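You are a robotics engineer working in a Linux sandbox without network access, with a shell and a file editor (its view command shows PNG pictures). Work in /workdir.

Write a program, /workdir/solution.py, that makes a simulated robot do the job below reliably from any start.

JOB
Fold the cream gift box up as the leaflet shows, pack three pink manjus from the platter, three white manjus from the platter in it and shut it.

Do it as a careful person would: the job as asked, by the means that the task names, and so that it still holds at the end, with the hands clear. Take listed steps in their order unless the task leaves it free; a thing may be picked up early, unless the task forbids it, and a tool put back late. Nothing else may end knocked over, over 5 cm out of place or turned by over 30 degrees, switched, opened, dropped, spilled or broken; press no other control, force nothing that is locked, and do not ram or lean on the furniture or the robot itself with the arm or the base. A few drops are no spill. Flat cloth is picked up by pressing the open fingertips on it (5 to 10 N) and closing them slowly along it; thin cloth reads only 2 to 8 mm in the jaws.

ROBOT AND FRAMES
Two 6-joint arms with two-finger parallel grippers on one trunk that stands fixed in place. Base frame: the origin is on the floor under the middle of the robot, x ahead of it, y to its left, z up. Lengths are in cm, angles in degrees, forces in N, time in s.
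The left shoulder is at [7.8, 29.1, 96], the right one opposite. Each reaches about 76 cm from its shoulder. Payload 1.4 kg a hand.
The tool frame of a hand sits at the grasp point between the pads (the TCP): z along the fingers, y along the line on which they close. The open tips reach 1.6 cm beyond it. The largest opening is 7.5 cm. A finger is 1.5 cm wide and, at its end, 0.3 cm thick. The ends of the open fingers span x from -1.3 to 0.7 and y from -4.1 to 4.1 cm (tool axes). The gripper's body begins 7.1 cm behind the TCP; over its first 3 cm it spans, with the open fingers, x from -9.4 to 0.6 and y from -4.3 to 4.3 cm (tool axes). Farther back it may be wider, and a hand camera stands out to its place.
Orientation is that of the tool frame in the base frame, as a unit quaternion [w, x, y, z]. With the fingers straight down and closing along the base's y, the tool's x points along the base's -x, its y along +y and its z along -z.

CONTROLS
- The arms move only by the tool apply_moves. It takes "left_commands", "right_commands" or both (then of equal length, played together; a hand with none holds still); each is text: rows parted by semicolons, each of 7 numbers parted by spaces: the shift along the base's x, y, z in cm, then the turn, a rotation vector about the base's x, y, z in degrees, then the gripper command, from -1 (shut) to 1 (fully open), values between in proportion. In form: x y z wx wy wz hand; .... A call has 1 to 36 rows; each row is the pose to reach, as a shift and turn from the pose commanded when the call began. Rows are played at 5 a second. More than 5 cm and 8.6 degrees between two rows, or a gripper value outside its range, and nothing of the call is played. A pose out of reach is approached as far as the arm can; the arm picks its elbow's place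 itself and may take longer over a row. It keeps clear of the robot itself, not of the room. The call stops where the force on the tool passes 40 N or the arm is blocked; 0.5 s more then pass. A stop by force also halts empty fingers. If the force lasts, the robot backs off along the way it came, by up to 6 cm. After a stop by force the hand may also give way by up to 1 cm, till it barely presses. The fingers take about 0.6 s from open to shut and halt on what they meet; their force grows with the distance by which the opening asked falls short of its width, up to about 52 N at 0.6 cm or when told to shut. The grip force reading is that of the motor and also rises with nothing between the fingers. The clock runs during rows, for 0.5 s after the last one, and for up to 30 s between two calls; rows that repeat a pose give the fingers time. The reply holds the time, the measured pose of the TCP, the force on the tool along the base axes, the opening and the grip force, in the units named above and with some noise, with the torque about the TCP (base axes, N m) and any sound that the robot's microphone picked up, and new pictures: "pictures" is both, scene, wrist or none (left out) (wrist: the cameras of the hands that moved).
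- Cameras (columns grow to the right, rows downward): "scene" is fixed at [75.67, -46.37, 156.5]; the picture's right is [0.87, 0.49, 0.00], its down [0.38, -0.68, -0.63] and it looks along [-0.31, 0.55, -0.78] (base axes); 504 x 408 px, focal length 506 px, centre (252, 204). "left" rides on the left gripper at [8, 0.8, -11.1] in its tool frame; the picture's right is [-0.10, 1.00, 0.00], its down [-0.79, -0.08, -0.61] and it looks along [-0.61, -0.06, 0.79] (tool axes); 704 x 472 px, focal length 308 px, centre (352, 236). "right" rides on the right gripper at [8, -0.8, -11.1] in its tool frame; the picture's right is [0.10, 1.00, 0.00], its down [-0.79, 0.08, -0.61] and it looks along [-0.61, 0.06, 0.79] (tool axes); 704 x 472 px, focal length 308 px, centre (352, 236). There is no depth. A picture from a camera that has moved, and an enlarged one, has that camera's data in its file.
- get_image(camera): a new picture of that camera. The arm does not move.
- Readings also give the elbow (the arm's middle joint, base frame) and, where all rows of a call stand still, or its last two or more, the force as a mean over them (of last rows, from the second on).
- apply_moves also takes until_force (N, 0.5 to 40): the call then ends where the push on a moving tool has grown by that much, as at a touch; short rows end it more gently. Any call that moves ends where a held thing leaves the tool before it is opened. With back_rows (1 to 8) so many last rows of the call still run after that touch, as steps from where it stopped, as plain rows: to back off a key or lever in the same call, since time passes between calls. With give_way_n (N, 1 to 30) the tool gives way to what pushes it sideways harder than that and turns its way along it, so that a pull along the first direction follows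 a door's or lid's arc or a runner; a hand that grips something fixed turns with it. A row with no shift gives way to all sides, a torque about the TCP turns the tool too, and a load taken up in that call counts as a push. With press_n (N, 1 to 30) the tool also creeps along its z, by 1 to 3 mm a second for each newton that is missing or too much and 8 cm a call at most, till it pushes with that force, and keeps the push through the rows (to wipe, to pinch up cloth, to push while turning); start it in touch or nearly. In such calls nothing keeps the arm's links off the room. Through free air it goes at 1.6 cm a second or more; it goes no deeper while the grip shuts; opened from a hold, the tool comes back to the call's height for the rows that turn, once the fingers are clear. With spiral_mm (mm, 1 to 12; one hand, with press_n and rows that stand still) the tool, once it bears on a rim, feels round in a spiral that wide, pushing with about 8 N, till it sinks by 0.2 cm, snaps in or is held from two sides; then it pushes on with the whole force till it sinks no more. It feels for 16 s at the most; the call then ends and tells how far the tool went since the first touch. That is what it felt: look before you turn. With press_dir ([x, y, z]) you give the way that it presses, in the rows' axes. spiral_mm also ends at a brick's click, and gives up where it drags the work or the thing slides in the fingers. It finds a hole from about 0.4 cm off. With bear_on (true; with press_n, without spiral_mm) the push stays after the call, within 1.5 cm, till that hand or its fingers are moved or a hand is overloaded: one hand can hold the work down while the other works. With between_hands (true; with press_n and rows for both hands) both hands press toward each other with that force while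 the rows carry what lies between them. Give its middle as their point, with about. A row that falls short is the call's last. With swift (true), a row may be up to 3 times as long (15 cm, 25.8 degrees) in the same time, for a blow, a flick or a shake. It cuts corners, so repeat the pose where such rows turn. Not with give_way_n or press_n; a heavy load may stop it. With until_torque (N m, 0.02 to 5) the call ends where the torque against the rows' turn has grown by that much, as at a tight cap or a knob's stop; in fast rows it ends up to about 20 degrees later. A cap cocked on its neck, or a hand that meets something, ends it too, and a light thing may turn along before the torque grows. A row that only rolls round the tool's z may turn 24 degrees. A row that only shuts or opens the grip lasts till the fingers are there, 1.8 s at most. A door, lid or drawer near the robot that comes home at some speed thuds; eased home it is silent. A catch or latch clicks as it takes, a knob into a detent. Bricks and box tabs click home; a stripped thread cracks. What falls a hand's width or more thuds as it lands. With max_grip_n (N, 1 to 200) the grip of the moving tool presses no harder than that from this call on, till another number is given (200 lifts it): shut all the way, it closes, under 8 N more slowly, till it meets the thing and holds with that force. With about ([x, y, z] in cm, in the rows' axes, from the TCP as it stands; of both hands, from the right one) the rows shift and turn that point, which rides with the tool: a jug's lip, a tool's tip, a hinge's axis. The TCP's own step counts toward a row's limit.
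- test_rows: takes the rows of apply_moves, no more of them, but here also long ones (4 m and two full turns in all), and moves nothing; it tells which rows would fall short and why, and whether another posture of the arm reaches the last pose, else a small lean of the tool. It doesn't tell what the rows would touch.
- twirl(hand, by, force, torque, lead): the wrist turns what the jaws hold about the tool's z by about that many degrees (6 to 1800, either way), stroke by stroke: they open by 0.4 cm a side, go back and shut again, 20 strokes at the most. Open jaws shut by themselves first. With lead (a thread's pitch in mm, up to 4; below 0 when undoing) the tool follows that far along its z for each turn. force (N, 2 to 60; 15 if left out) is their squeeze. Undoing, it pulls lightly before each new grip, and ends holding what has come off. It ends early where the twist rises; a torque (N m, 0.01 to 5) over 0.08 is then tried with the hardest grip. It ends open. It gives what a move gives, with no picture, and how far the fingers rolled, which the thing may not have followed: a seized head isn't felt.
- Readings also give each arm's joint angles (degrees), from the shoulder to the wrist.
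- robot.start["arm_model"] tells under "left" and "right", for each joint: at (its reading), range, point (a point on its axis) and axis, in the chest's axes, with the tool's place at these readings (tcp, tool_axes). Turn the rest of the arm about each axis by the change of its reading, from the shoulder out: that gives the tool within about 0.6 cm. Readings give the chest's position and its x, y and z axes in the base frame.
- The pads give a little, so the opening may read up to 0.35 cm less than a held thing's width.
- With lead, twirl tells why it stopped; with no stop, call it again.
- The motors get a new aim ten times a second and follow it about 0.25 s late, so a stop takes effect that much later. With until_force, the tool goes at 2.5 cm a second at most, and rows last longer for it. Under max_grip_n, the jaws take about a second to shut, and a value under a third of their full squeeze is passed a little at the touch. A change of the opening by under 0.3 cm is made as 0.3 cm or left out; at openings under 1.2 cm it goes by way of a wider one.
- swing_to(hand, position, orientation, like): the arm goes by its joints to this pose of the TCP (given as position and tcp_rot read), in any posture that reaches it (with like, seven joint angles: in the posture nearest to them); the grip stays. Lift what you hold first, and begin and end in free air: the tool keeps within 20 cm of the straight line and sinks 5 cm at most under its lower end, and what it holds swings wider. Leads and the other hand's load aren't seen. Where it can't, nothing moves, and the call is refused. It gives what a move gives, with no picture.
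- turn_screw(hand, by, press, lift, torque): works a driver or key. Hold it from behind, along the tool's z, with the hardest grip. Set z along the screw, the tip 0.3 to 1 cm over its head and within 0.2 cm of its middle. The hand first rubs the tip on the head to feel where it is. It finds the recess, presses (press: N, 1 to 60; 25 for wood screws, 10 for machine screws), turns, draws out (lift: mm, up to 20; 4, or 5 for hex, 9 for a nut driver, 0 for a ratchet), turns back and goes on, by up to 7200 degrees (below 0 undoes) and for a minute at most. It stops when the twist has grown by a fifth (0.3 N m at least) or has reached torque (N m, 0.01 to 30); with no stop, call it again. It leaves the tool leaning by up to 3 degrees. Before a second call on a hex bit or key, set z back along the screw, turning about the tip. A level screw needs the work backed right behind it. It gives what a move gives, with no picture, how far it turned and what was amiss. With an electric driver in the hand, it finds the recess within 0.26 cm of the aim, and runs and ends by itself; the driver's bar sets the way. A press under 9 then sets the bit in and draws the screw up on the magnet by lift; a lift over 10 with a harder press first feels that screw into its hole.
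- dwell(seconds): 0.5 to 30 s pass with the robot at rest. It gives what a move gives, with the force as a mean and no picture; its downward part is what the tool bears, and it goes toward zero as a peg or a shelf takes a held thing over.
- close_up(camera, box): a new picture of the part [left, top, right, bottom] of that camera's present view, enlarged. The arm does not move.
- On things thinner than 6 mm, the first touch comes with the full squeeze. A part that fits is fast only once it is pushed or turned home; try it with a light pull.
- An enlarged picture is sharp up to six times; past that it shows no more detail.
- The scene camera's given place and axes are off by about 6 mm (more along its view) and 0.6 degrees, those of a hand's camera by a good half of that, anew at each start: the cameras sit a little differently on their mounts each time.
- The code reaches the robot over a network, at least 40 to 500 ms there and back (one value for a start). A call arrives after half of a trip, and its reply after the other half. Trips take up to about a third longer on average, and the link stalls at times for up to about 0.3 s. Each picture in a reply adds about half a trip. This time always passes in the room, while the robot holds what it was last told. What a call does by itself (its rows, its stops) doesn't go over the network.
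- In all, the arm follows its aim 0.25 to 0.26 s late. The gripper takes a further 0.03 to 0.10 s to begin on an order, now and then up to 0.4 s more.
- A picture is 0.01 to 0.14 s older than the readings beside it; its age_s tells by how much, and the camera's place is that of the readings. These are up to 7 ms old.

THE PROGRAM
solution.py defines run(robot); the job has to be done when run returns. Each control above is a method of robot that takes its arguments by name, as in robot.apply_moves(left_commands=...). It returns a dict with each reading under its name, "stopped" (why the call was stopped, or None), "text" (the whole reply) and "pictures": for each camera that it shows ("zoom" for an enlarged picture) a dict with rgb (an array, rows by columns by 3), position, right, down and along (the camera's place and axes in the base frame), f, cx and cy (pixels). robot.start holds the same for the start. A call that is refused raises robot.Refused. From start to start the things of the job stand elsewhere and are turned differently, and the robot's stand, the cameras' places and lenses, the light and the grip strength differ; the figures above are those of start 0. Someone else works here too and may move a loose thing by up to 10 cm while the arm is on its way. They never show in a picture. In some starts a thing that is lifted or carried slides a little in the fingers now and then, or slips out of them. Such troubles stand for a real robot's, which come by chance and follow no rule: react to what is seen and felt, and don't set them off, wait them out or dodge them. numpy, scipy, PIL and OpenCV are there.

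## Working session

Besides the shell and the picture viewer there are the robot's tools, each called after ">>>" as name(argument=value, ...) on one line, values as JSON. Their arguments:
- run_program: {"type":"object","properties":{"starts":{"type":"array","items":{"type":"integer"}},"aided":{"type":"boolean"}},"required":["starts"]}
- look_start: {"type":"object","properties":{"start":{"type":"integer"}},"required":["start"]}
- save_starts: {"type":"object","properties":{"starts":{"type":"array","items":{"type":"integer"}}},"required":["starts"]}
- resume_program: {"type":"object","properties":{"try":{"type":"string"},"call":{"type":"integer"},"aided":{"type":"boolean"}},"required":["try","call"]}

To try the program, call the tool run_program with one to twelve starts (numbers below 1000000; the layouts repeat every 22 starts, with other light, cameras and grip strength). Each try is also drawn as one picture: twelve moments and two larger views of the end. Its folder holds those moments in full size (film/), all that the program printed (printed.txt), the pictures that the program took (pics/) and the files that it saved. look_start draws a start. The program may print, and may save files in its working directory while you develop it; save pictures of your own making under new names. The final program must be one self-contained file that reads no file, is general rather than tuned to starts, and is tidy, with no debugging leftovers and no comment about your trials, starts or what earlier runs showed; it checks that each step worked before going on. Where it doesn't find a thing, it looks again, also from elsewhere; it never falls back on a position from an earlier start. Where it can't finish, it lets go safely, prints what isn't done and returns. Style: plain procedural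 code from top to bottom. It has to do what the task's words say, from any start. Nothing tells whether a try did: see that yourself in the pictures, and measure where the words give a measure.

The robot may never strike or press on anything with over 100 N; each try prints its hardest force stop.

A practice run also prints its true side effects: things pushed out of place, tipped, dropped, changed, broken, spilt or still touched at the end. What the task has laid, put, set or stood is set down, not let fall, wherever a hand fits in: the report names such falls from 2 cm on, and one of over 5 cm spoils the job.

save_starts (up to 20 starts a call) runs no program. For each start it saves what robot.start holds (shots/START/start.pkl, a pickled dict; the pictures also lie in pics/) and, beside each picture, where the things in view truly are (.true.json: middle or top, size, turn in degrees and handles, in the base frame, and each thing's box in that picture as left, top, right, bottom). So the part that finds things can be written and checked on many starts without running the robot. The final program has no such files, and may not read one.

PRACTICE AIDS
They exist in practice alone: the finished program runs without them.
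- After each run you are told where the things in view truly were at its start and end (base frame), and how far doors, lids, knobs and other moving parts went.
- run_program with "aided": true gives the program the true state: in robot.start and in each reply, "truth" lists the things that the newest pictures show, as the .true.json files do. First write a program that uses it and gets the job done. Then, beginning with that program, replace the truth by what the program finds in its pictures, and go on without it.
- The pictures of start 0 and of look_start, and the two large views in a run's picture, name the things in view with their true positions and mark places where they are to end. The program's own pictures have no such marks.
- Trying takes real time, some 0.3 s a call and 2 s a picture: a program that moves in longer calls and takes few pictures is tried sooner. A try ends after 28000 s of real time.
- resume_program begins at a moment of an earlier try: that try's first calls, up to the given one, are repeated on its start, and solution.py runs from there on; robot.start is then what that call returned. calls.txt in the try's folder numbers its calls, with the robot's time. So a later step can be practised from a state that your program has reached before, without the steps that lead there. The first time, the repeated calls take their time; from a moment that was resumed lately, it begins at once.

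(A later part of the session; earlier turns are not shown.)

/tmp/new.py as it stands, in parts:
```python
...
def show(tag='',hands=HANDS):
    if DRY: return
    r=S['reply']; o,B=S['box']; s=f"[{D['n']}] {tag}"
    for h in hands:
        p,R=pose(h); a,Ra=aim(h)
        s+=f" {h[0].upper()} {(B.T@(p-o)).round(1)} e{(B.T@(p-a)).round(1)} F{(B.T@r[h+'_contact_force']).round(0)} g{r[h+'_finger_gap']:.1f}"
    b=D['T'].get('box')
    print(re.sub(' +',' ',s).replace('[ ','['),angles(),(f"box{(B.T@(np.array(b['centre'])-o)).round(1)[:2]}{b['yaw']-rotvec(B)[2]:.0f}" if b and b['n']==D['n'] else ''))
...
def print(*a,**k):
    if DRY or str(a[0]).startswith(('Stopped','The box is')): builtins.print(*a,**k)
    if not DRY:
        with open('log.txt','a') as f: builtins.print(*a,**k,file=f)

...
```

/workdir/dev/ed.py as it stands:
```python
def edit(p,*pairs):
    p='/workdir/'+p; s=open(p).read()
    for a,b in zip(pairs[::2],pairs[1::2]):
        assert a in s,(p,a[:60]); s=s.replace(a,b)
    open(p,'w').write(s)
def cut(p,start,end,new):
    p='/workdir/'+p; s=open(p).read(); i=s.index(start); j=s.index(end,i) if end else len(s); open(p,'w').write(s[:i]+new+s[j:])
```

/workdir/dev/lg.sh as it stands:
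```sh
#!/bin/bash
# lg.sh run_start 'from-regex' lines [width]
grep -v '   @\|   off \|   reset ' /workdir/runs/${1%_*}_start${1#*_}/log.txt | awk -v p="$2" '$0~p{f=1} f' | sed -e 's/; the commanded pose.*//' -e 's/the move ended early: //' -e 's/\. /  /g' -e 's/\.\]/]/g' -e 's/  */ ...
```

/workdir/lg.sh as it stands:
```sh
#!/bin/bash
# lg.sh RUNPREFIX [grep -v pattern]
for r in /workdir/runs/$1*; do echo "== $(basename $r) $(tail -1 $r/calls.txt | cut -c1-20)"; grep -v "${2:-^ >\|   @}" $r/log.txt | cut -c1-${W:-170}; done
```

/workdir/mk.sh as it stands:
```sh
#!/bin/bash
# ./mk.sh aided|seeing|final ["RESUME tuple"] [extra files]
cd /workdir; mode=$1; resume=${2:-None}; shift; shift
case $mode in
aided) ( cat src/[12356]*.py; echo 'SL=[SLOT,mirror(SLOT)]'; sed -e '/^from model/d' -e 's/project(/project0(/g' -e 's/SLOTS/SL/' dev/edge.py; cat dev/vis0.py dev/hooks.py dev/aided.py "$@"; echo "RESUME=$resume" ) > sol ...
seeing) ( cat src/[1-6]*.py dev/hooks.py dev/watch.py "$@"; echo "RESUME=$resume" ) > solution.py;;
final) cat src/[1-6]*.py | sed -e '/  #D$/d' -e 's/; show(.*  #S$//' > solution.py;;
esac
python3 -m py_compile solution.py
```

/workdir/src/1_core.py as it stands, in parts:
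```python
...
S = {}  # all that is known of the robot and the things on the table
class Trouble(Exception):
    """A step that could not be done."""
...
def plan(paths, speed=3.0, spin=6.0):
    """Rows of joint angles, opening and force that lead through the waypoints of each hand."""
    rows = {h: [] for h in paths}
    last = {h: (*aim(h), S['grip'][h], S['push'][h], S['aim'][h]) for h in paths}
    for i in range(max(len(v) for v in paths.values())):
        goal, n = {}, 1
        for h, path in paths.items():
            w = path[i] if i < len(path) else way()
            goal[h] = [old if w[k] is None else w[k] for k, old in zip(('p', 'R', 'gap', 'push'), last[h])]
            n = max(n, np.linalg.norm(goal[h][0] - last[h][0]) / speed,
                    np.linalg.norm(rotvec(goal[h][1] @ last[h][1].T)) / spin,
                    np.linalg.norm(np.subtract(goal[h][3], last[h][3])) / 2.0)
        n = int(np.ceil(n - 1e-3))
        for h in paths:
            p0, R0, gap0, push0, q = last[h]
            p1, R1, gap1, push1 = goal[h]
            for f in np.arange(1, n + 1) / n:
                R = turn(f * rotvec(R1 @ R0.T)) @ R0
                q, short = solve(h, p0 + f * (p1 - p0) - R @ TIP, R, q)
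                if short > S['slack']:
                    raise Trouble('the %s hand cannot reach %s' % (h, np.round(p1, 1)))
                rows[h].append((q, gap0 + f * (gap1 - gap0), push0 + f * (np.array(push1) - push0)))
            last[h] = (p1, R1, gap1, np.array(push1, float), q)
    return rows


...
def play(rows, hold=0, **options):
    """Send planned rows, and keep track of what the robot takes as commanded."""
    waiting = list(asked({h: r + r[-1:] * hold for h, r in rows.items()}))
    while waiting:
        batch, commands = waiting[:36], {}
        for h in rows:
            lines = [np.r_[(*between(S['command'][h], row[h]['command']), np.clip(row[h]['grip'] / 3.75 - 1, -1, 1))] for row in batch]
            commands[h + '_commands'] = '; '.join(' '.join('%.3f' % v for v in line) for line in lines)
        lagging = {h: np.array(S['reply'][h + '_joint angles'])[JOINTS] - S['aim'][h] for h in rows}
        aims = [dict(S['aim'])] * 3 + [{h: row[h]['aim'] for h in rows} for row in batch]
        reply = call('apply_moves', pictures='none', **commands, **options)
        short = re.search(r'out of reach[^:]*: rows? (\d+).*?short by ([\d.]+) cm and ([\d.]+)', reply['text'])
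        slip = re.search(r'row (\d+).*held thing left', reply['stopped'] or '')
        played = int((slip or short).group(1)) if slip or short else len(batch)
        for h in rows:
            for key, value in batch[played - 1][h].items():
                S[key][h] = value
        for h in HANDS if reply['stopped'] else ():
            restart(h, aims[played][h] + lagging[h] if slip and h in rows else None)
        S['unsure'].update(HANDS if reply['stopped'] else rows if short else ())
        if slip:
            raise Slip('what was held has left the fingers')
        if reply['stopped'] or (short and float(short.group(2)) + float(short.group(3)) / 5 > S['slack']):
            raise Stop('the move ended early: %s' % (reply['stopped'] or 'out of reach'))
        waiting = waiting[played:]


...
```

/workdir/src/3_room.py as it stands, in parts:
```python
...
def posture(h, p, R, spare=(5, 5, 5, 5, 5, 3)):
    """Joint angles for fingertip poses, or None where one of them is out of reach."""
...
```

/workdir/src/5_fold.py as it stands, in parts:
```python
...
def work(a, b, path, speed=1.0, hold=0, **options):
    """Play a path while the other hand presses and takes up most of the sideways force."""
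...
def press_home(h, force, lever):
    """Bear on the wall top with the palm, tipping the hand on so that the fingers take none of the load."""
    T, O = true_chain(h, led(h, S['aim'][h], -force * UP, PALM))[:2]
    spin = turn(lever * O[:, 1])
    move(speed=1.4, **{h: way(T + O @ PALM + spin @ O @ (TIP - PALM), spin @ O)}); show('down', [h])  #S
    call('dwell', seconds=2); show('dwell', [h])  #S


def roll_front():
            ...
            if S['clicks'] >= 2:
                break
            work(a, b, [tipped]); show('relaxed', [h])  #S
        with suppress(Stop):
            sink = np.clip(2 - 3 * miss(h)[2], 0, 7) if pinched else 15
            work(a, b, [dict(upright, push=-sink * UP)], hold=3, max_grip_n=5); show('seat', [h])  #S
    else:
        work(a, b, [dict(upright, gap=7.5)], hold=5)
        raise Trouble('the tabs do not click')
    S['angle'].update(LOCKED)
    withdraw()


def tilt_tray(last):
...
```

View /workdir/view/ends.png

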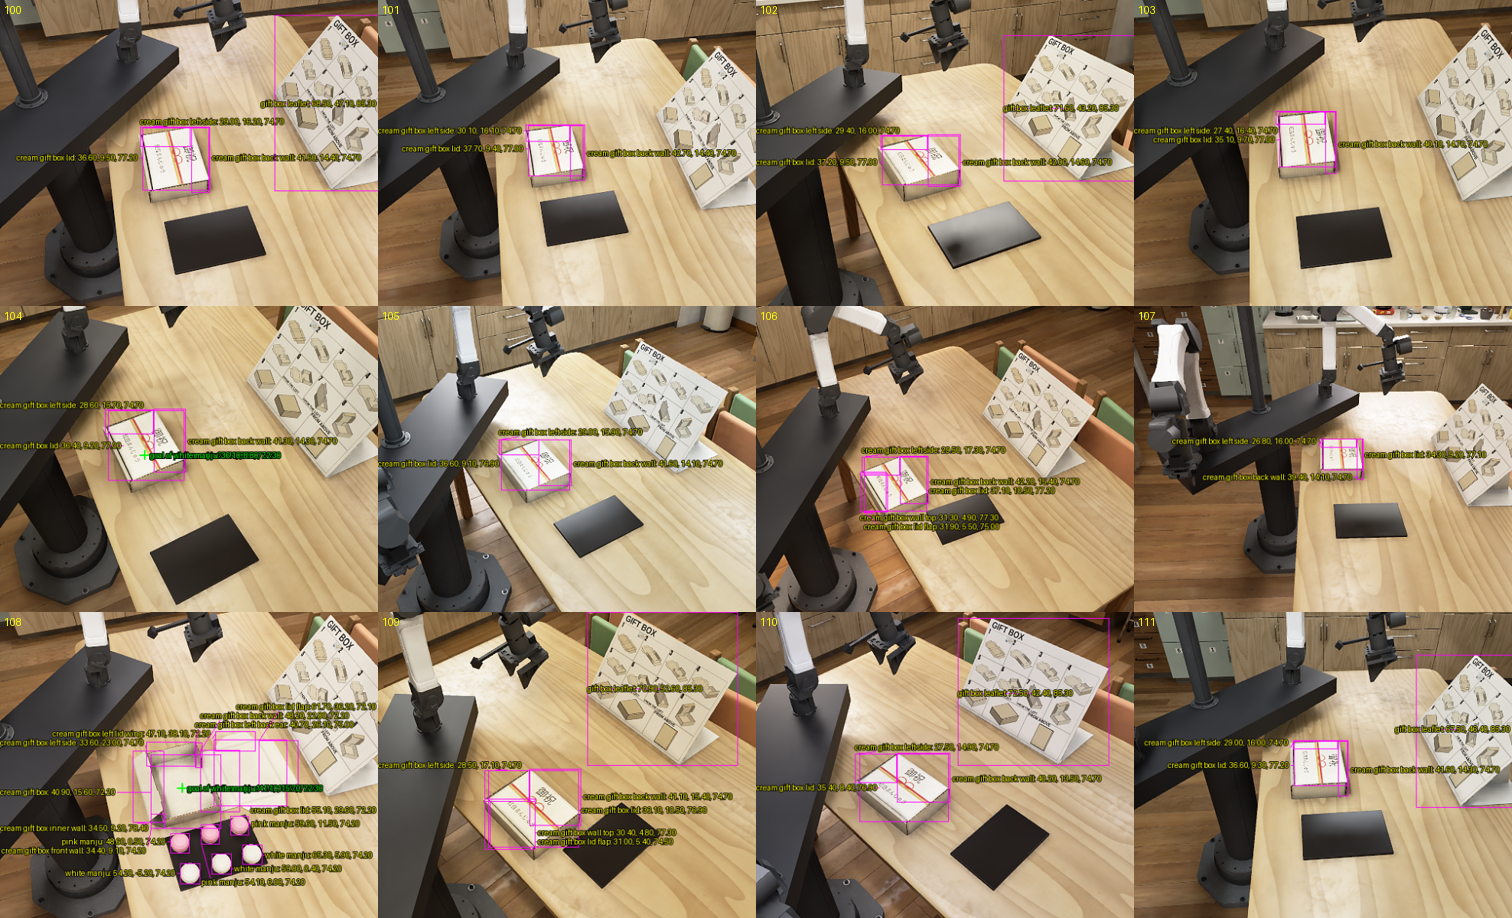

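```bash
cd /workdir; cat > /tmp/e.py <<'EOF'
from ed import *
edit('src/5_fold.py','''        raise Trouble('the tabs do not click')
''','''        raise Trouble('the tabs do not click')
    with suppress(Stop):
        work(a, b, [dict(tipped, gap=1.8)], hold=2); show('loose', [h])  #S
        press_home(h, 24, 2)
''')
edit('src/1_core.py','''                if short > S['slack']:
''','''                if short > S['slack']:
                    print('   short', h, short, f, q, S['aim'][h], S['reply'][h + '_joint angles'], posture(h, p1, R1, 0))  #D
''','''        if slip:
            raise Slip''','''        if reply['stopped']: print('   joints', *[S['reply'][h + '_joint angles'] for h in rows], *[S['reply'][h + '_contact_force'] for h in rows], *[batch[-1][h]['sent'].round() for h in rows])  #D
        if slip:
            raise Slip''')
EOF
cd dev; PYTHONPATH=. python3 /tmp/e.py; cd ..; ./mk.sh seeing; grep -n '' runs/098_start108/calls.txt | sed -n '225,262p' | cut -d: -f2 | tr '\n' ';'
```

```text
225 634.9 s close_up;226 636.4 s close_up;227 648.0 s apply_moves;228 648.1 s close_up;229 649.3 s apply_moves;230 651.3 s apply_moves;231 657.8 s apply_moves;232 661.2 s apply_moves;233 662.7 s apply_moves;234 663.5 s apply_moves;235 664.4 s apply_moves;236 665.2 s apply_moves;237 666.4 s apply_moves;238 667.5 s apply_moves;239 668.3 s apply_moves;240 669.2 s apply_moves;241 670.0 s apply_moves;242 670.9 s apply_moves;243 671.9 s apply_moves;244 674.1 s apply_moves;245 675.3 s apply_moves;246 678.3 s apply_moves;247 680.0 s apply_moves;248 681.8 s apply_moves;249 684.2 s apply_moves;250 686.9 s apply_moves;251 689.1 s apply_moves;252 691.4 s apply_moves;253 693.1 s apply_moves;254 695.2 s apply_moves;255 697.2 s apply_moves;256 699.0 s apply_moves;257 701.5 s apply_moves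;258 703.2 s apply_moves;259 704.0 s apply_moves;260 705.9 s apply_moves;261 707.4 s apply_moves;262 714.2 s apply_moves;
```

>>> run_program(starts=[108,106,31,39,22,26], aided=true)

```text
start 108: the program ran to its end; ended at 1396 s after 531 calls; force stops 0; side effects: none; picture: runs/099_start108/film.png
truly, at the start (base frame, cm): cream gift box middle [35.5, 28.2, 72.1], turned -33.0 degrees; pink manju middle [54.1, 6.0, 74.2], turned -45.0 degrees; cream gift box inside top [35.6, 28.4, 72.3], turned -33.0 degrees; pink manju middle [59.6, 11.5, 74.2], turned -45.0 degrees; pink manju middle [48.6, 0.5, 74.2], turned -45.0 degrees; white manju middle [59.8, 0.4, 74.2], turned -45.0 degrees; white manju middle [65.3, 5.9, 74.2], turned -45.0 degrees; white manju middle [54.2, -5.2, 74.2], turned -45.0 degrees; cream gift box front wall middle [30.0, 19.6, 72.1], turned to -0.0 degrees (shut 90.0, open 0.0); cream gift box left side middle [24.8, 35.1, 72.1], turned to 0.0 degrees (shut 90.0, open 0.0); cream gift box wall top middle [28.4, 17.2, 72.1], turned to -0.0 degrees (shut 90.0, open 0.0); cream gift box back wall middle [41.0, 36.9, 72.1], turned to -0.0 degrees (shut 90.0, open 0.0); cream gift box left front ear middle [19.3, 26.4, 72.1], turned to -0.0 degrees (shut 90.0, open 0.0); cream gift box inner wall middle [26.9, 14.8, 72.1], turned to -0.0 degrees (shut 90.0, open 0.0); cream gift box right side middle [46.2, 21.4, 72.1], turned to 0.0 degrees (shut 90.0, open 0.0); cream gift box left back ear middle [30.3, 43.7, 72.1], turned to 0.0 degrees (shut 90.0, open 0.0)
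truly, at the end (base frame, cm): white manju middle [30.5, 11.4, 73.7], turned -105.0 degrees; cream gift box left side middle [29.0, 17.0, 74.7], turned to 90.2 degrees (shut 90.0, open 0.0); cream gift box back wall middle [41.7, 15.4, 74.7], turned to 87.7 degrees (shut 90.0, open 0.0); cream gift box lid middle [36.7, 10.4, 77.0], turned to 94.4 degrees (shut 90.0, open 0.0); gift box leaflet middle [69.9, 53.2, 85.3], turned -47.0 degrees; cream gift box wall top middle [31.0, 4.7, 77.3], turned to 87.8 degrees (shut 90.0, open 0.0)
truly, parts that move: cream gift box front wall turns from 90 (shut) to 0 (open) degrees: -0 at the start, -0 to 90.5 on the way, 89.4 at the end; cream gift box left side turns from 90 (shut) to 0 (open) degrees: 0 at the start, 0 to 140.1 on the way, 90.2 at the end; cream gift box wall top turns from 90 (shut) to 0 (open) degrees: -0 at the start, -0 to 88.3 on the way, 87.8 at the end; cream gift box back wall turns from 90 (shut) to 0 (open) degrees: -0 at the start, -1 to 90.5 on the way, 87.7 at the end; cream gift box left front ear turns from 90 (shut) to 0 (open) degrees: -0 at the start, -11.5 to 149.2 on the way, 89.6 at the end; cream gift box inner wall turns from 90 (shut) to 0 (open) degrees: -0 at the start, -0 to 126.9 on the way, 91.4 at the end; cream gift box right side turns from 90 (shut) to 0 (open) degrees: 0 at the start, 0 to 139.7 on the way, 89.8 at the end; cream gift box left back ear turns from 90 (shut) to 0 (open) degrees: 0 at the start, -11.5 to 153.5 on the way, 89.5 at the end
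The box is folded, packed and shut.

start 106: the program ran to its end; ended at 1630 s after 556 calls; force stops 1, the hardest at 40 N; side effects: none; picture: runs/099_start106/film.png
truly, at the start (base frame, cm): cream gift box middle [43.9, 28.3, 72.1], turned -43.0 degrees; pink manju middle [61.2, 6.0, 74.2], turned -45.0 degrees; cream gift box inside top [44.1, 28.4, 72.3], turned -43.0 degrees; pink manju middle [55.6, 0.5, 74.2], turned -45.0 degrees; pink manju middle [66.7, 11.5, 74.2], turned -45.0 degrees; white manju middle [66.8, 0.4, 74.2], turned -45.0 degrees; white manju middle [72.3, 5.9, 74.2], turned -45.0 degrees; white manju middle [61.3, -5.1, 74.2], turned -45.0 degrees; cream gift box inner wall middle [33.0, 16.7, 72.1], turned to -0.0 degrees (shut 90.0, open 0.0); cream gift box wall top middle [34.9, 18.8, 72.1], turned to -0.0 degrees (shut 90.0, open 0.0); cream gift box front wall middle [36.9, 20.9, 72.1], turned to -0.0 degrees (shut 90.0, open 0.0); cream gift box left front ear middle [27.7, 29.6, 72.1], turned to -0.0 degrees (shut 90.0, open 0.0); cream gift box right front ear middle [46.1, 12.1, 72.1], turned to -0.0 degrees (shut 90.0, open 0.0); cream gift box left side middle [34.7, 37.0, 72.1], turned to 0.0 degrees (shut 90.0, open 0.0); cream gift box right side middle [53.2, 19.6, 72.1], turned to 0.0 degrees (shut 90.0, open 0.0); cream gift box back wall middle [50.9, 35.8, 72.1], turned to -0.0 degrees (shut 90.0, open 0.0)
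truly, at the end (base frame, cm): white manju middle [34.8, 16.8, 73.7], turned -92.0 degrees; cream gift box left side middle [29.6, 17.4, 74.7], turned to 89.6 degrees (shut 90.0, open 0.0); cream gift box back wall middle [42.2, 15.6, 74.7], turned to 87.6 degrees (shut 90.0, open 0.0); cream gift box lid middle [37.2, 10.7, 77.1], turned to 93.6 degrees (shut 90.0, open 0.0); cream gift box wall top middle [31.5, 5.0, 77.3], turned to 86.8 degrees (shut 90.0, open 0.0); cream gift box lid flap middle [32.1, 5.6, 74.8], turned to 86.1 degrees (shut 90.0, open 0.0)
truly, parts that move: cream gift box inner wall turns from 90 (shut) to 0 (open) degrees: -0 at the start, -0 to 124.7 on the way, 92.4 at the end; cream gift box wall top turns from 90 (shut) to 0 (open) degrees: -0 at the start, -0 to 87.4 on the way, 86.8 at the end; cream gift box front wall turns from 90 (shut) to 0 (open) degrees: -0 at the start, -2.4 to 90.6 on the way, 89.4 at the end; cream gift box left front ear turns from 90 (shut) to 0 (open) degrees: -0 at the start, -13 to 149.4 on the way, 89.6 at the end; cream gift box right front ear turns from 90 (shut) to 0 (open) degrees: -0 at the start, -14.5 to 147.9 on the way, 89.6 at the end; cream gift box left side turns from 90 (shut) to 0 (open) degrees: 0 at the start, 0 to 140.9 on the way, 89.6 at the end; cream gift box right side turns from 90 (shut) to 0 (open) degrees: 0 at the start, 0 to 141.6 on the way, 89.6 at the end; cream gift box back wall turns from 90 (shut) to 0 (open) degrees: -0 at the start, -1 to 90.5 on the way, 87.6 at the end
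The box is folded, packed and shut.

start 31: the program ran to its end; ended at 1283 s after 480 calls; force stops 0; side effects: none; picture: runs/099_start31/film.png
truly, at the start (base frame, cm): cream gift box middle [37.3, 16.7, 72.1], turned -44.0 degrees; pink manju middle [48.6, -6.6, 74.2], turned -45.0 degrees; cream gift box inside top [37.4, 16.8, 72.3], turned -44.0 degrees; pink manju middle [59.6, 4.5, 74.2], turned -45.0 degrees; pink manju middle [54.1, -1.1, 74.2], turned -45.0 degrees; white manju middle [59.8, -6.7, 74.2], turned -45.0 degrees; white manju middle [65.3, -1.2, 74.2], turned -45.0 degrees; white manju middle [54.2, -12.2, 74.2], turned -45.0 degrees; cream gift box left front ear middle [21.0, 18.1, 72.1], turned to -0.0 degrees (shut 90.0, open 0.0); cream gift box front wall middle [30.2, 9.3, 72.1], turned to -0.0 degrees (shut 90.0, open 0.0); cream gift box left side middle [28.1, 25.5, 72.1], turned to 0.0 degrees (shut 90.0, open 0.0); cream gift box wall top middle [28.2, 7.2, 72.1], turned to -0.0 degrees (shut 90.0, open 0.0); cream gift box inner wall middle [26.2, 5.2, 72.1], turned to -0.0 degrees (shut 90.0, open 0.0); cream gift box left back ear middle [35.2, 32.8, 72.1], turned to 0.0 degrees (shut 90.0, open 0.0); cream gift box back wall middle [44.4, 24.1, 72.1], turned to -0.0 degrees (shut 90.0, open 0.0); cream gift box right front ear middle [39.3, 0.5, 72.1], turned to -0.0 degrees (shut 90.0, open 0.0)
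truly, at the end (base frame, cm): cream gift box middle [25.9, 11.1, 72.2], turned -44.0 degrees; pink manju middle [48.6, -6.6, 74.2], turned -45.0 degrees; cream gift box inside top [26.0, 11.3, 72.3], turned -44.0 degrees; pink manju middle [59.6, 4.5, 74.2], turned -45.0 degrees; pink manju middle [54.1, -1.1, 74.2], turned -45.0 degrees; white manju middle [59.8, -6.7, 74.2], turned -45.0 degrees; white manju middle [65.3, -1.2, 74.2], turned -45.0 degrees; white manju middle [54.2, -12.2, 74.2], turned -45.0 degrees; cream gift box left lid wing middle [31.6, 33.8, 72.2], turned to 0.1 degrees (shut 90.0, open 0.0); cream gift box lid flap middle [45.2, 31.1, 74.1], turned to 68.4 degrees (shut 90.0, open 0.0); cream gift box left back ear middle [25.7, 21.5, 74.7], turned to 90.3 degrees (shut 90.0, open 0.0); cream gift box lid middle [39.7, 25.5, 72.1], turned to 0.0 degrees (shut 90.0, open 0.0); cream gift box left side middle [18.6, 18.2, 74.7], turned to 89.3 degrees (shut 90.0, open 0.0); cream gift box back wall middle [33.0, 18.5, 72.2], turned to -0.0 degrees (shut 90.0, open 0.0); cream gift box right lid wing middle [47.2, 18.6, 74.0], turned to 76.7 degrees (shut 90.0, open 0.0); cream gift box right back ear middle [36.2, 11.3, 74.7], turned to 90.7 degrees (shut 90.0, open 0.0)
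truly, parts that move: cream gift box left front ear turns from 90 (shut) to 0 (open) degrees: -0 at the start, -12.5 to 149.7 on the way, 89.6 at the end; cream gift box front wall turns from 90 (shut) to 0 (open) degrees: -0 at the start, -0 to 90.6 on the way, 89.4 at the end; cream gift box left side turns from 90 (shut) to 0 (open) degrees: 0 at the start, 0 to 140.6 on the way, 89.3 at the end; cream gift box wall top turns from 90 (shut) to 0 (open) degrees: -0 at the start, -0 to 91 on the way, 88.7 at the end; cream gift box inner wall turns from 90 (shut) to 0 (open) degrees: -0 at the start, -0 to 125 on the way, 90.5 at the end; cream gift box left back ear turns from 90 (shut) to 0 (open) degrees: 0 at the start, -12.5 to 153.4 on the way, 90.3 at the end; cream gift box back wall turns from 90 (shut) to 0 (open) degrees: -0 at the start, -1 to 0.3 on the way, -0 at the end; cream gift box right front ear turns from 90 (shut) to 0 (open) degrees: -0 at the start, -18 to 148.1 on the way, 89.6 at the end
Stopped: could not fold the right wing. Not done: fold the back wall, the wings and the flap; bring the manjus within reach; pack the pink manjus; pack the white manjus; leave the platter at its place; shut the box.

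start 39: the program ran to its end; ended at 1329 s after 508 calls; force stops 0; side effects: none; picture: runs/099_start39/film.png
truly, at the start (base frame, cm): cream gift box middle [41.7, 12.8, 72.1], turned -48.0 degrees; pink manju middle [63.1, 0.9, 74.2], turned -45.0 degrees; cream gift box inside top [41.8, 12.9, 72.3], turned -48.0 degrees; pink manju middle [57.6, -4.6, 74.2], turned -45.0 degrees; pink manju middle [52.1, -10.1, 74.2], turned -45.0 degrees; white manju middle [57.8, -15.8, 74.2], turned -45.0 degrees; white manju middle [68.8, -4.7, 74.2], turned -45.0 degrees; white manju middle [63.3, -10.2, 74.2], turned -45.0 degrees; cream gift box front wall middle [34.1, 5.9, 72.1], turned to -0.0 degrees (shut 90.0, open 0.0); cream gift box left front ear middle [25.6, 15.4, 72.1], turned to -0.0 degrees (shut 90.0, open 0.0); cream gift box wall top middle [31.9, 4.0, 72.1], turned to -0.0 degrees (shut 90.0, open 0.0); cream gift box inner wall middle [29.8, 2.1, 72.1], turned to -0.0 degrees (shut 90.0, open 0.0); cream gift box left side middle [33.2, 22.2, 72.1], turned to 0.0 degrees (shut 90.0, open 0.0); cream gift box right front ear middle [42.5, -3.5, 72.1], turned to -0.0 degrees (shut 90.0, open 0.0); cream gift box back wall middle [49.3, 19.6, 72.1], turned to -0.0 degrees (shut 90.0, open 0.0); cream gift box left back ear middle [40.8, 29.0, 72.1], turned to 0.0 degrees (shut 90.0, open 0.0)
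truly, at the end (base frame, cm): pink manju middle [38.4, 3.0, 73.7], turned -112.0 degrees; pink manju middle [39.2, 11.8, 73.7], turned -22.0 degrees; white manju middle [34.9, 16.1, 73.7], turned 28.0 degrees; white manju middle [43.1, 7.2, 73.7], turned -50.0 degrees; white manju middle [30.5, 11.9, 73.7], turned -9.0 degrees; cream gift box left side middle [29.4, 16.5, 74.7], turned to 90.7 degrees (shut 90.0, open 0.0); cream gift box back wall middle [42.0, 14.8, 74.7], turned to 87.7 degrees (shut 90.0, open 0.0); cream gift box lid middle [37.0, 9.8, 76.9], turned to 94.9 degrees (shut 90.0, open 0.0)
truly, parts that move: cream gift box front wall turns from 90 (shut) to 0 (open) degrees: -0 at the start, -0 to 90.6 on the way, 89.4 at the end; cream gift box left front ear turns from 90 (shut) to 0 (open) degrees: -0 at the start, -9 to 149.9 on the way, 89.6 at the end; cream gift box wall top turns from 90 (shut) to 0 (open) degrees: -0 at the start, -0 to 89.7 on the way, 87.3 at the end; cream gift box inner wall turns from 90 (shut) to 0 (open) degrees: -0 at the start, -0 to 123.6 on the way, 91.8 at the end; cream gift box left side turns from 90 (shut) to 0 (open) degrees: 0 at the start, 0 to 138.9 on the way, 90.7 at the end; cream gift box right front ear turns from 90 (shut) to 0 (open) degrees: -0 at the start, -11.2 to 148.8 on the way, 89.6 at the end; cream gift box back wall turns from 90 (shut) to 0 (open) degrees: -0 at the start, -1.1 to 90.5 on the way, 87.7 at the end; cream gift box left back ear turns from 90 (shut) to 0 (open) degrees: 0 at the start, -9 to 153.7 on the way, 89.5 at the end
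The box is folded, packed and shut.

start 22: the program ran to its end; ended at 2018 s after 676 calls; force stops 1, the hardest at 40 N; side effects: none; picture: runs/099_start22/film.png
truly, at the start (base frame, cm): cream gift box middle [40.8, 15.8, 72.1], turned -46.0 degrees; pink manju middle [63.1, 0.9, 74.2], turned -45.0 degrees; cream gift box inside top [40.9, 16.0, 72.3], turned -46.0 degrees; pink manju middle [57.6, -4.6, 74.2], turned -45.0 degrees; pink manju middle [52.1, -10.1, 74.2], turned -45.0 degrees; white manju middle [57.8, -15.8, 74.2], turned -45.0 degrees; white manju middle [63.3, -10.2, 74.2], turned -45.0 degrees; white manju middle [68.8, -4.7, 74.2], turned -45.0 degrees; cream gift box left front ear middle [24.6, 17.9, 72.1], turned to -0.0 degrees (shut 90.0, open 0.0); cream gift box front wall middle [33.4, 8.8, 72.1], turned to -0.0 degrees (shut 90.0, open 0.0); cream gift box wall top middle [31.3, 6.8, 72.1], turned to -0.0 degrees (shut 90.0, open 0.0); cream gift box left side middle [32.0, 25.0, 72.1], turned to 0.0 degrees (shut 90.0, open 0.0); cream gift box inner wall middle [29.3, 4.8, 72.1], turned to -0.0 degrees (shut 90.0, open 0.0); cream gift box right front ear middle [42.2, -0.4, 72.1], turned to -0.0 degrees (shut 90.0, open 0.0); cream gift box left back ear middle [39.3, 32.1, 72.1], turned to 0.0 degrees (shut 90.0, open 0.0); cream gift box back wall middle [48.2, 22.9, 72.1], turned to -0.0 degrees (shut 90.0, open 0.0)
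truly, at the end (base frame, cm): pink manju middle [39.0, 2.4, 73.7], turned -112.0 degrees; pink manju middle [39.3, 11.2, 73.7], turned -24.0 degrees; white manju middle [35.1, 15.5, 73.7], turned 27.0 degrees; white manju middle [43.5, 7.0, 73.7], turned -50.0 degrees; white manju middle [30.3, 10.7, 73.7], turned -11.0 degrees; cream gift box left side middle [29.9, 16.2, 74.7], turned to 90.3 degrees (shut 90.0, open 0.0); cream gift box back wall middle [42.6, 14.4, 74.7], turned to 87.6 degrees (shut 90.0, open 0.0); cream gift box lid middle [37.6, 9.5, 77.1], turned to 93.3 degrees (shut 90.0, open 0.0); gift box leaflet middle [72.5, 42.4, 85.3], turned -46.0 degrees
truly, parts that move: cream gift box left front ear turns from 90 (shut) to 0 (open) degrees: -0 at the start, -8.6 to 149.8 on the way, 89.6 at the end; cream gift box front wall turns from 90 (shut) to 0 (open) degrees: -0 at the start, -0 to 91.6 on the way, 89.5 at the end; cream gift box wall top turns from 90 (shut) to 0 (open) degrees: -0 at the start, -0 to 85.3 on the way, 84.1 at the end; cream gift box left side turns from 90 (shut) to 0 (open) degrees: 0 at the start, 0 to 138.8 on the way, 90.3 at the end; cream gift box inner wall turns from 90 (shut) to 0 (open) degrees: -0 at the start, -0 to 134.3 on the way, 95.1 at the end; cream gift box right front ear turns from 90 (shut) to 0 (open) degrees: -0 at the start, -15.9 to 148 on the way, 89.6 at the end; cream gift box left back ear turns from 90 (shut) to 0 (open) degrees: 0 at the start, -8.6 to 153.5 on the way, 90.1 at the end; cream gift box back wall turns from 90 (shut) to 0 (open) degrees: -0 at the start, -1.1 to 90.5 on the way, 87.6 at the end
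The box is folded, packed and shut.

start 26: the program ran to its end; ended at 1294 s after 485 calls; force stops 0; side effects: none; picture: runs/099_start26/film.png
truly, at the start (base frame, cm): cream gift box middle [34.5, 21.4, 72.1], turned -49.0 degrees; pink manju middle [54.1, -1.1, 74.2], turned -45.0 degrees; cream gift box inside top [34.6, 21.6, 72.3], turned -49.0 degrees; pink manju middle [59.6, 4.5, 74.2], turned -45.0 degrees; pink manju middle [48.6, -6.6, 74.2], turned -45.0 degrees; white manju middle [59.8, -6.7, 74.2], turned -45.0 degrees; white manju middle [54.2, -12.2, 74.2], turned -45.0 degrees; white manju middle [65.3, -1.2, 74.2], turned -45.0 degrees; cream gift box front wall middle [26.7, 14.8, 72.1], turned to -0.0 degrees (shut 90.0, open 0.0); cream gift box wall top middle [24.6, 12.9, 72.1], turned to -0.0 degrees (shut 90.0, open 0.0); cream gift box inner wall middle [22.4, 11.1, 72.1], turned to -0.0 degrees (shut 90.0, open 0.0); cream gift box left front ear middle [18.5, 24.4, 72.1], turned to -0.0 degrees (shut 90.0, open 0.0); cream gift box right front ear middle [35.0, 5.1, 72.1], turned to -0.0 degrees (shut 90.0, open 0.0); cream gift box left side middle [26.2, 31.1, 72.1], turned to 0.0 degrees (shut 90.0, open 0.0); cream gift box right side middle [42.8, 11.8, 72.1], turned to 0.0 degrees (shut 90.0, open 0.0); cream gift box back wall middle [42.3, 28.1, 72.1], turned to -0.0 degrees (shut 90.0, open 0.0)
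truly, at the end (base frame, cm): white manju middle [29.5, 11.6, 73.7], turned -70.0 degrees; cream gift box left side middle [28.3, 16.6, 74.7], turned to 90.7 degrees (shut 90.0, open 0.0); cream gift box back wall middle [40.9, 15.0, 74.7], turned to 87.7 degrees (shut 90.0, open 0.0); cream gift box lid middle [36.0, 10.0, 77.0], turned to 94.2 degrees (shut 90.0, open 0.0); gift box leaflet middle [69.6, 45.5, 85.3], turned -45.0 degrees
truly, parts that move: cream gift box front wall turns from 90 (shut) to 0 (open) degrees: -0 at the start, -0 to 90.6 on the way, 89.4 at the end; cream gift box wall top turns from 90 (shut) to 0 (open) degrees: -0 at the start, -0 to 88.6 on the way, 87.2 at the end; cream gift box inner wall turns from 90 (shut) to 0 (open) degrees: -0 at the start, -0 to 127.4 on the way, 92 at the end; cream gift box left front ear turns from 90 (shut) to 0 (open) degrees: -0 at the start, -16.1 to 149.5 on the way, 89.6 at the end; cream gift box right front ear turns from 90 (shut) to 0 (open) degrees: -0 at the start, -14.4 to 148.5 on the way, 89.6 at the end; cream gift box left side turns from 90 (shut) to 0 (open) degrees: 0 at the start, 0 to 142 on the way, 90.7 at the end; cream gift box right side turns from 90 (shut) to 0 (open) degrees: 0 at the start, 0 to 141.5 on the way, 89.7 at the end; cream gift box back wall turns from 90 (shut) to 0 (open) degrees: -0 at the start, -1.1 to 90.5 on the way, 87.7 at the end
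The box is folded, packed and shut.
```

```bash
cd /workdir
dev/lg.sh 099_31 'fold the right wing' 46 200
```

```text
 > fold the right wing l c0.0 lf3.2 p[12 19 3] z[-0.1 -0 ] r c2.5 robot1.1 p[-2 19 0] z[-0 0.7] ap0.6
 # 323 stopped in row 35 (right hand): the arm was blocked (hand on something outside)
 joints [12.3, 53.8, 0.0, 78.1, 51.8, 92.3, 60.7] [65.9, 69.9, 0.0, 59.7, -0.9, 113.9, -9.5] [0.1, -0.3, -0.1] [-2.1, -4.0, 0.8] [ 10 54 81 69 100 57] [ 65 80 64 17 110 -7]
Trying to fold the right wing: stopped in row 35 (right hand): the arm was blocked (hand on something outside)
 = [335] look u8.1 v24.7 -44 q0.77 e[-0 -0.2] 1 rlw1/9
 > move the box l c0.0 base2.9 p[10 3 7] z[0 0] 
[341] moved L [11.5 4.2 3.3] e[-0.1 0.2 -0.1] F[-2 -1 0] g0.2 rlw=9 box[2.1 1.8]-0
 = [344] look u9.4 v26.2 -45 q0.78 e[-0 -0.3] 1 rlw1/9
 > fold the right wing l c0.2 lf3.3 p[12 19 3] z[-0.1 0 ] r c2.6 robot0.3 p[-2 17 0] z[0.2 0.7] ap0.5
 # 352 stopped in row 36 (right hand): the arm was blocked (hand on the other arm)
 joints [10.7, 54.9, 0.0, 76.1, 63.5, 97.4, 57.9] [69.7, 72.7, 0.0, 49.1, 14.7, 118.2, 32.7] [0.7, 0.1, 3.0] [-1.2, -3.9, 1.5] [ 10 57 78 72 101 56] [ 66 85 55 35 122 31]
Trying to fold the right wing: stopped in row 36 (right hand): the arm was blocked (hand on the other arm)
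 # 360 right hand out of reach, approached as far as the arm can: row 5 (row 5: the arm would meet the robot's body; short by 1.0 cm and 0.0 degrees)
 # 361 right hand out of reach, approached as far as the arm can: row 1 (row 1: the arm would meet the robot's body; short by 1.0 cm and 0.0 degrees)
 # 362 right hand out of reach, approached as far as the arm can: row 1 (row 1: the arm would meet the robot's body; short by 1.0 cm and 0.0 degrees)
 # 363 right hand out of reach, approached as far as the arm can: row 1 (row 1: the arm would meet the robot's body; short by 1.0 cm and 0.0 degrees)
 = [367] look u9.2 v25.2 -44 q0.78 e[-0.1 -0.2] 1 rlw79
 > move the box l c0.0 base2.9 p[10 3 7] z[0 0] 
[373] moved L [10.4 3.7 3.2] e[-0.1 0.2 -0.2] F[-1 -0 1] g0.2 rlw=77 box[1 1.2]-0
 = [376] look u9.3 v26.1 -45 q0.79 e[-0 -0.2] 1
 > fold the right wing l c0.0 lf3.0 p[10 21 6] z[-0.1 0 ] r c1.4 robot1.4 p[-7 15 0] z[-0.2 0.5] ap1.6
 # 384 stopped in row 12 (right hand): the arm was blocked (hand on something outside)
 joints [9.5, 55.9, 0.0, 72.8, 58.0, 93.5, 56.5] [69.2, 72.6, 0.0, 46.1, 17.6, 90.6, 1.3] [-0.3, -0.1, -1.2] [-1.6, -5.7, 1.6] [ 9 55 73 59 94 56] [69 84 51 34 92 1]
Trying to fold the right wing: stopped in row 12 (right hand): the arm was blocked (hand on something outside)
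 = [396] look u9.4 v25.7 -44 q0.81 e[-0 -0.2] 0 rlw79
 > fold the right wing l c1.0 lf3.6 p[10 19 6] z[-0.1 0 ] r c1.7 robot1.2 p[-2 18 0] z[0 0.6] ap1.3
 # 404 stopped in row 12 (right hand): the arm was blocked (hand on something outside)
 joints [11.9, 53.2, 0.0, 78.1, 56.0, 93.3, 59.5] [69.1, 73.8, 0.0, 45.0, 18.3, 106.0, -4.1] [-0.8, 0.3, 0.1] [-1.4, -6.0, 2.4] [11 52 79 56 94 59] [ 68 86 49 34 101 -3]
Trying to fold the right wing: stopped in row 12 (right hand): the arm was blocked (hand on something outside)
 = [416] look u9.3 v25.1 -44 q0.79 e[-0 -0.3] 1 rlw79
 > fold the right wing l c0.3 lf1.3 p[10 23 6] z[-0.1 0 ] r c0.7 robot2.1 p[-2 16 0] z[-0.1 0.4] ap1.7
 # 424 stopped in row 12 (right hand): the arm was blocked (hand on something outside)
 joints [7.9, 56.9, 0.0, 71.1, 59.1, 93.6, 55.9] [69.1, 74.4, 0.0, 40.8, 32.1, 92.7, -41.4] [0.3, -0.3, -0.6] [-3.0, -6.6, 1.1] [ 7 56 72 60 94 55] [ 68 86 45 46 90 -39]
Trying to fold the right wing: stopped in row 12 (right hand): the arm was blocked (hand on something outside)
 = [436] look u9.3 v24.7 -43 q0.81 e[-0 -0.3] 0 rlw79
 > fold the right wing l c1.3 lf2.3 p[10 21 6] z[-0.1 -0.1] r c0.8 robot2.1 p[-2 16 0] z[-0.1 0.4] ap1.7
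 # 444 stopped in row 12 (right hand): the arm was blocked (hand on something outside)
 joints [8.1, 57.3, 0.0, 71.7, 61.5, 88.4, 56.7] [69.2, 72.9, 0.0, 43.9, 30.7, 93.3, -41.3] [-0.2, 0.0, 0.0] [-2.8, -5.7, 1.4] [ 8 56 72 62 89 56] [ 69 84 48 44 90 -39]
Trying to fold the right wing: stopped in row 12 (right hand): the arm was blocked (hand on something outside)
 = [456] look u9.2 v24.3 -43 q0.81 e[-0 -0.3] 1 rlw79
 > move the box l c0.0 base2.9 p[10 3 7] z[0 0] 
[462] moved L [10.7 4.2 3.1] e[0 -0.1 -0.3] F[-2 -1 -0] g0.2 box[1.2 2.1]-1
 = [465] look u9.5 v26.0 -45 q0.79 e[ 0 -0.2] 1
 > fold the right wing l c0.3 lf3.6 p[10 19 6] z[-0.1 -0 ] r c1.4 robot1.5 p[-7 15 0] z[-0.2 0.5] ap1.6
 # 471 stopped in row 7 (right hand): the arm was blocked (hand on something outside)
 joints [69.1, 72.8, 0.0, 45.9, 18.4, 91.5, 1.2] [0.3, 0.5, -0.3] [69 77 47 22 91 1]
```

```bash
cd /workdir; for s in 108 106 22 39 26; do echo "== $s $(grep -c tipped runs/099_start$s/log.txt) presses"; grep -h 'Trying\|While\|short\|force on' runs/099_start$s/log.txt | cut -c1-150; done; dev/lg.sh 099_108 'pinch R .* wt=' 30 190
```

```text
== 108 2 presses
   # 261 right hand out of reach, approached as far as the arm can: row 8 (row 8: the arm would meet the robot's body; short by 0.6 cm and 1.0 degrees
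Trying to pack a pink manju: the hand does not see the manju at its place
Trying to pack a white manju: the hand does not see the manju at its place
Trying to pack a white manju: what was held has left the fingers
== 106 1 presses
   # 196 stopped in row 8 (left hand): the force on the tool passed its limit at 40 N (the readings are from after the stop); the commanded pose is no
Trying to raise the front wall: the move ended early: stopped in row 8 (left hand): the force on the tool passed its limit at 40 N (the readings are f
Trying to fold the tuck flap: the left hand is held up
Trying to pack a pink manju: the hand does not see the manju at its place
Trying to pack a pink manju: the hand does not see the manju at its place
== 22 2 presses
Trying to raise a side: the left hand is held up
Trying to fold the right side: the right hand is held up
Trying to raise the front wall: the right hand is held up
   # 232 stopped in row 24 (left hand): the force on the tool passed its limit at 40 N (the readings are from after the stop); the commanded pose is n
Trying to raise the front wall: the move ended early: stopped in row 24 (left hand): the force on the tool passed its limit at 40 N (the readings are 
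Trying to lock the front wall: the right hand is held up
Trying to fold the right wing: the left hand is held up
Trying to fold the right wing: the left hand is held up
Trying to fold the right wing: the left hand is held up
Trying to fold the right wing: the left hand is held up
Trying to pack a pink manju: what was held has left the fingers
== 39 3 presses
== 26 1 presses
   # 86 left hand out of reach, approached as far as the arm can: row 7 (row 7: the arm would meet the robot's body; short by 0.5 cm and 1.0 degrees)
[220] pinch R [-0.1 -9.3 7.4] e[-0.1 -0.3 -0.2] F[0 2 1] g0.2 fw=69 wt=11 iw=11 rfe=87 box[0.6 0.7]1
[221] bent R [-0.2 -12.8 2.8] e[-0.2 -0.2 -0.7] F[0 1 3] g0.2 fw=10 iw=87 box[0.6 0.7]1
 = [229] look u17.6 v39.4 -45 q0.90 e[ 0 -0.1] 1 rfe88 lfe98/88 fw29 wt5 iw46
 > roll the front r c0.0 wt1.6 p[4 -15 8] z[0 0.2] l c1.3 rbe2.1 p[-0 4 0] z[-0.1 -0.3] ap1.5
[236] raised R [3.8 -9.3 7.6] e[0 -0.3 -0.3] F[1 -5 1] g4.8 fw=65 wt=5 iw=70 rs=81 box[0.6 0.7]1
[241] roll 168 R [3.9 -8 5.9] e[0.1 -0.2 -0.3] F[-0 0 3] g5.8 fw=73 wt=9 iw=89 box[0.6 0.7]1
[242] roll 187 R [3.8 -7.1 5.4] e[0 -0 0.3] F[2 -6 2] g5.8 fw=81 iw=90 box[0.6 0.7]1
[247] roll 205 R [3.6 -6.4 4.2] e[-0.2 0.1 0 ] F[-1 1 4] g4.4 fw=85 iw=104 rs=83 rfe=89 box[0.6 0.7]1
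[248] roll 220 R [3.7 -6.4 3.3] e[-0.1 -0.2 -0.1] F[0 -4 4] g3.4 fw=89 iw=119 rs=85 box[0.6 0.7]1
[249] close R [3.6 -6.5 2.6] e[-0.2 -0.1 -0.3] F[-0 -2 9] g2.5 fw=90 wt=16 iw=127 rs=86 box[0.6 0.7]1
[250] pinch R [3.6 -7.1 2.6] e[-0.2 0.1 0.3] F[0 -2 6] g1.1 wt=48 iw=125 rs=87 box[0.6 0.7]1
[252] eased R [3.9 -6.9 2.6] e[0.1 0.4 0.2] F[1 -1 2] g1.5 wt=41 box[0.6 0.7]1
[253] tipped R [3.7 -7 2.9] e[-0.1 0.3 0.6] F[1 0 2] g1.3 wt=47 iw=123 box[0.6 0.7]1
 # 254 stopped in row 8 (right hand): the arm was blocked
 joints [65.0, 85.1, 0.0, 21.0, 80.7, 116.7, -67.4] [-0.6, -1.1, 1.2] [ 67 99 25 84 123 -65]
[255] relaxed R [3.5 -7.1 3 ] e[-0.3 0.2 0.7] F[-3 4 5] g0.9 wt=63 iw=116 rs=88 box[0.4 0.8]-0
[256] seat R [3.1 -7.1 2.1] e[-0.7 0.1 -0.2] F[-3 3 6] g0.9 wt=62 iw=117 box[0.4 0.8]-0
[257] pinch R [3.1 -7.2 2 ] e[-0.7 0 -0.3] F[-3 2 7] g0.9 box[0.4 0.8]-0
[259] eased R [3.2 -7.1 2.2] e[-0.6 0.2 -0.1] F[-2 0 2] g0.9 wt=58 iw=120 box[0.4 0.8]-0
[260] tipped R [3.4 -7.1 2.4] e[-0.4 0.1 0.1] F[2 2 6] g0.9 wt=60 iw=119 box[0.4 0.7]-0
 # 261 right hand out of reach, approached as far as the arm can: row 8 (row 8: the arm would meet the robot's body; short by 0.6 cm and 1.0 degrees)
 # 261 heard: click, click
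 # 261 stopped in row 8 (right hand): the arm was blocked
 joints [65.1, 87.3, 0.0, 17.2, 81.7, 116.4, -67.1] [1.2, 0.9, 5.1] [ 67 99 25 84 123 -65]
[262] loose R [3.3 -6.8 2.5] e[-0.5 0.4 0.2] F[-1 4 3] g1.9 fw=89 wt=87 iw=93 rs=89 box[0.2 0.9]-0
[263] down R [3.1 -7.4 1.5] e[-2.8 5.6 7.2] F[0 0 27] g1.9 wt=88 box[0.2 0.9]-0
[264] dwell R [3.1 -7.4 1.6] e[-2.7 5.7 7.3] F[-0 0 28] g1.9 box[0.2 0.9]-0
 = [275] look u17.1 v39.6 -46 q0.84 e[ 0 -0.1] 0 rfe87 lfe87/90 fw90 wt50/88 iw114
 > move the box l c0.0 manjus1.8 p[10 3 7] z[0 0] 
[281] moved L [2.8 -10.6 3.3] e[-0 -0.1 -0.1] F[2 2 -1] g0.2 iw=91 box[ -6.8 -12.8]1
```

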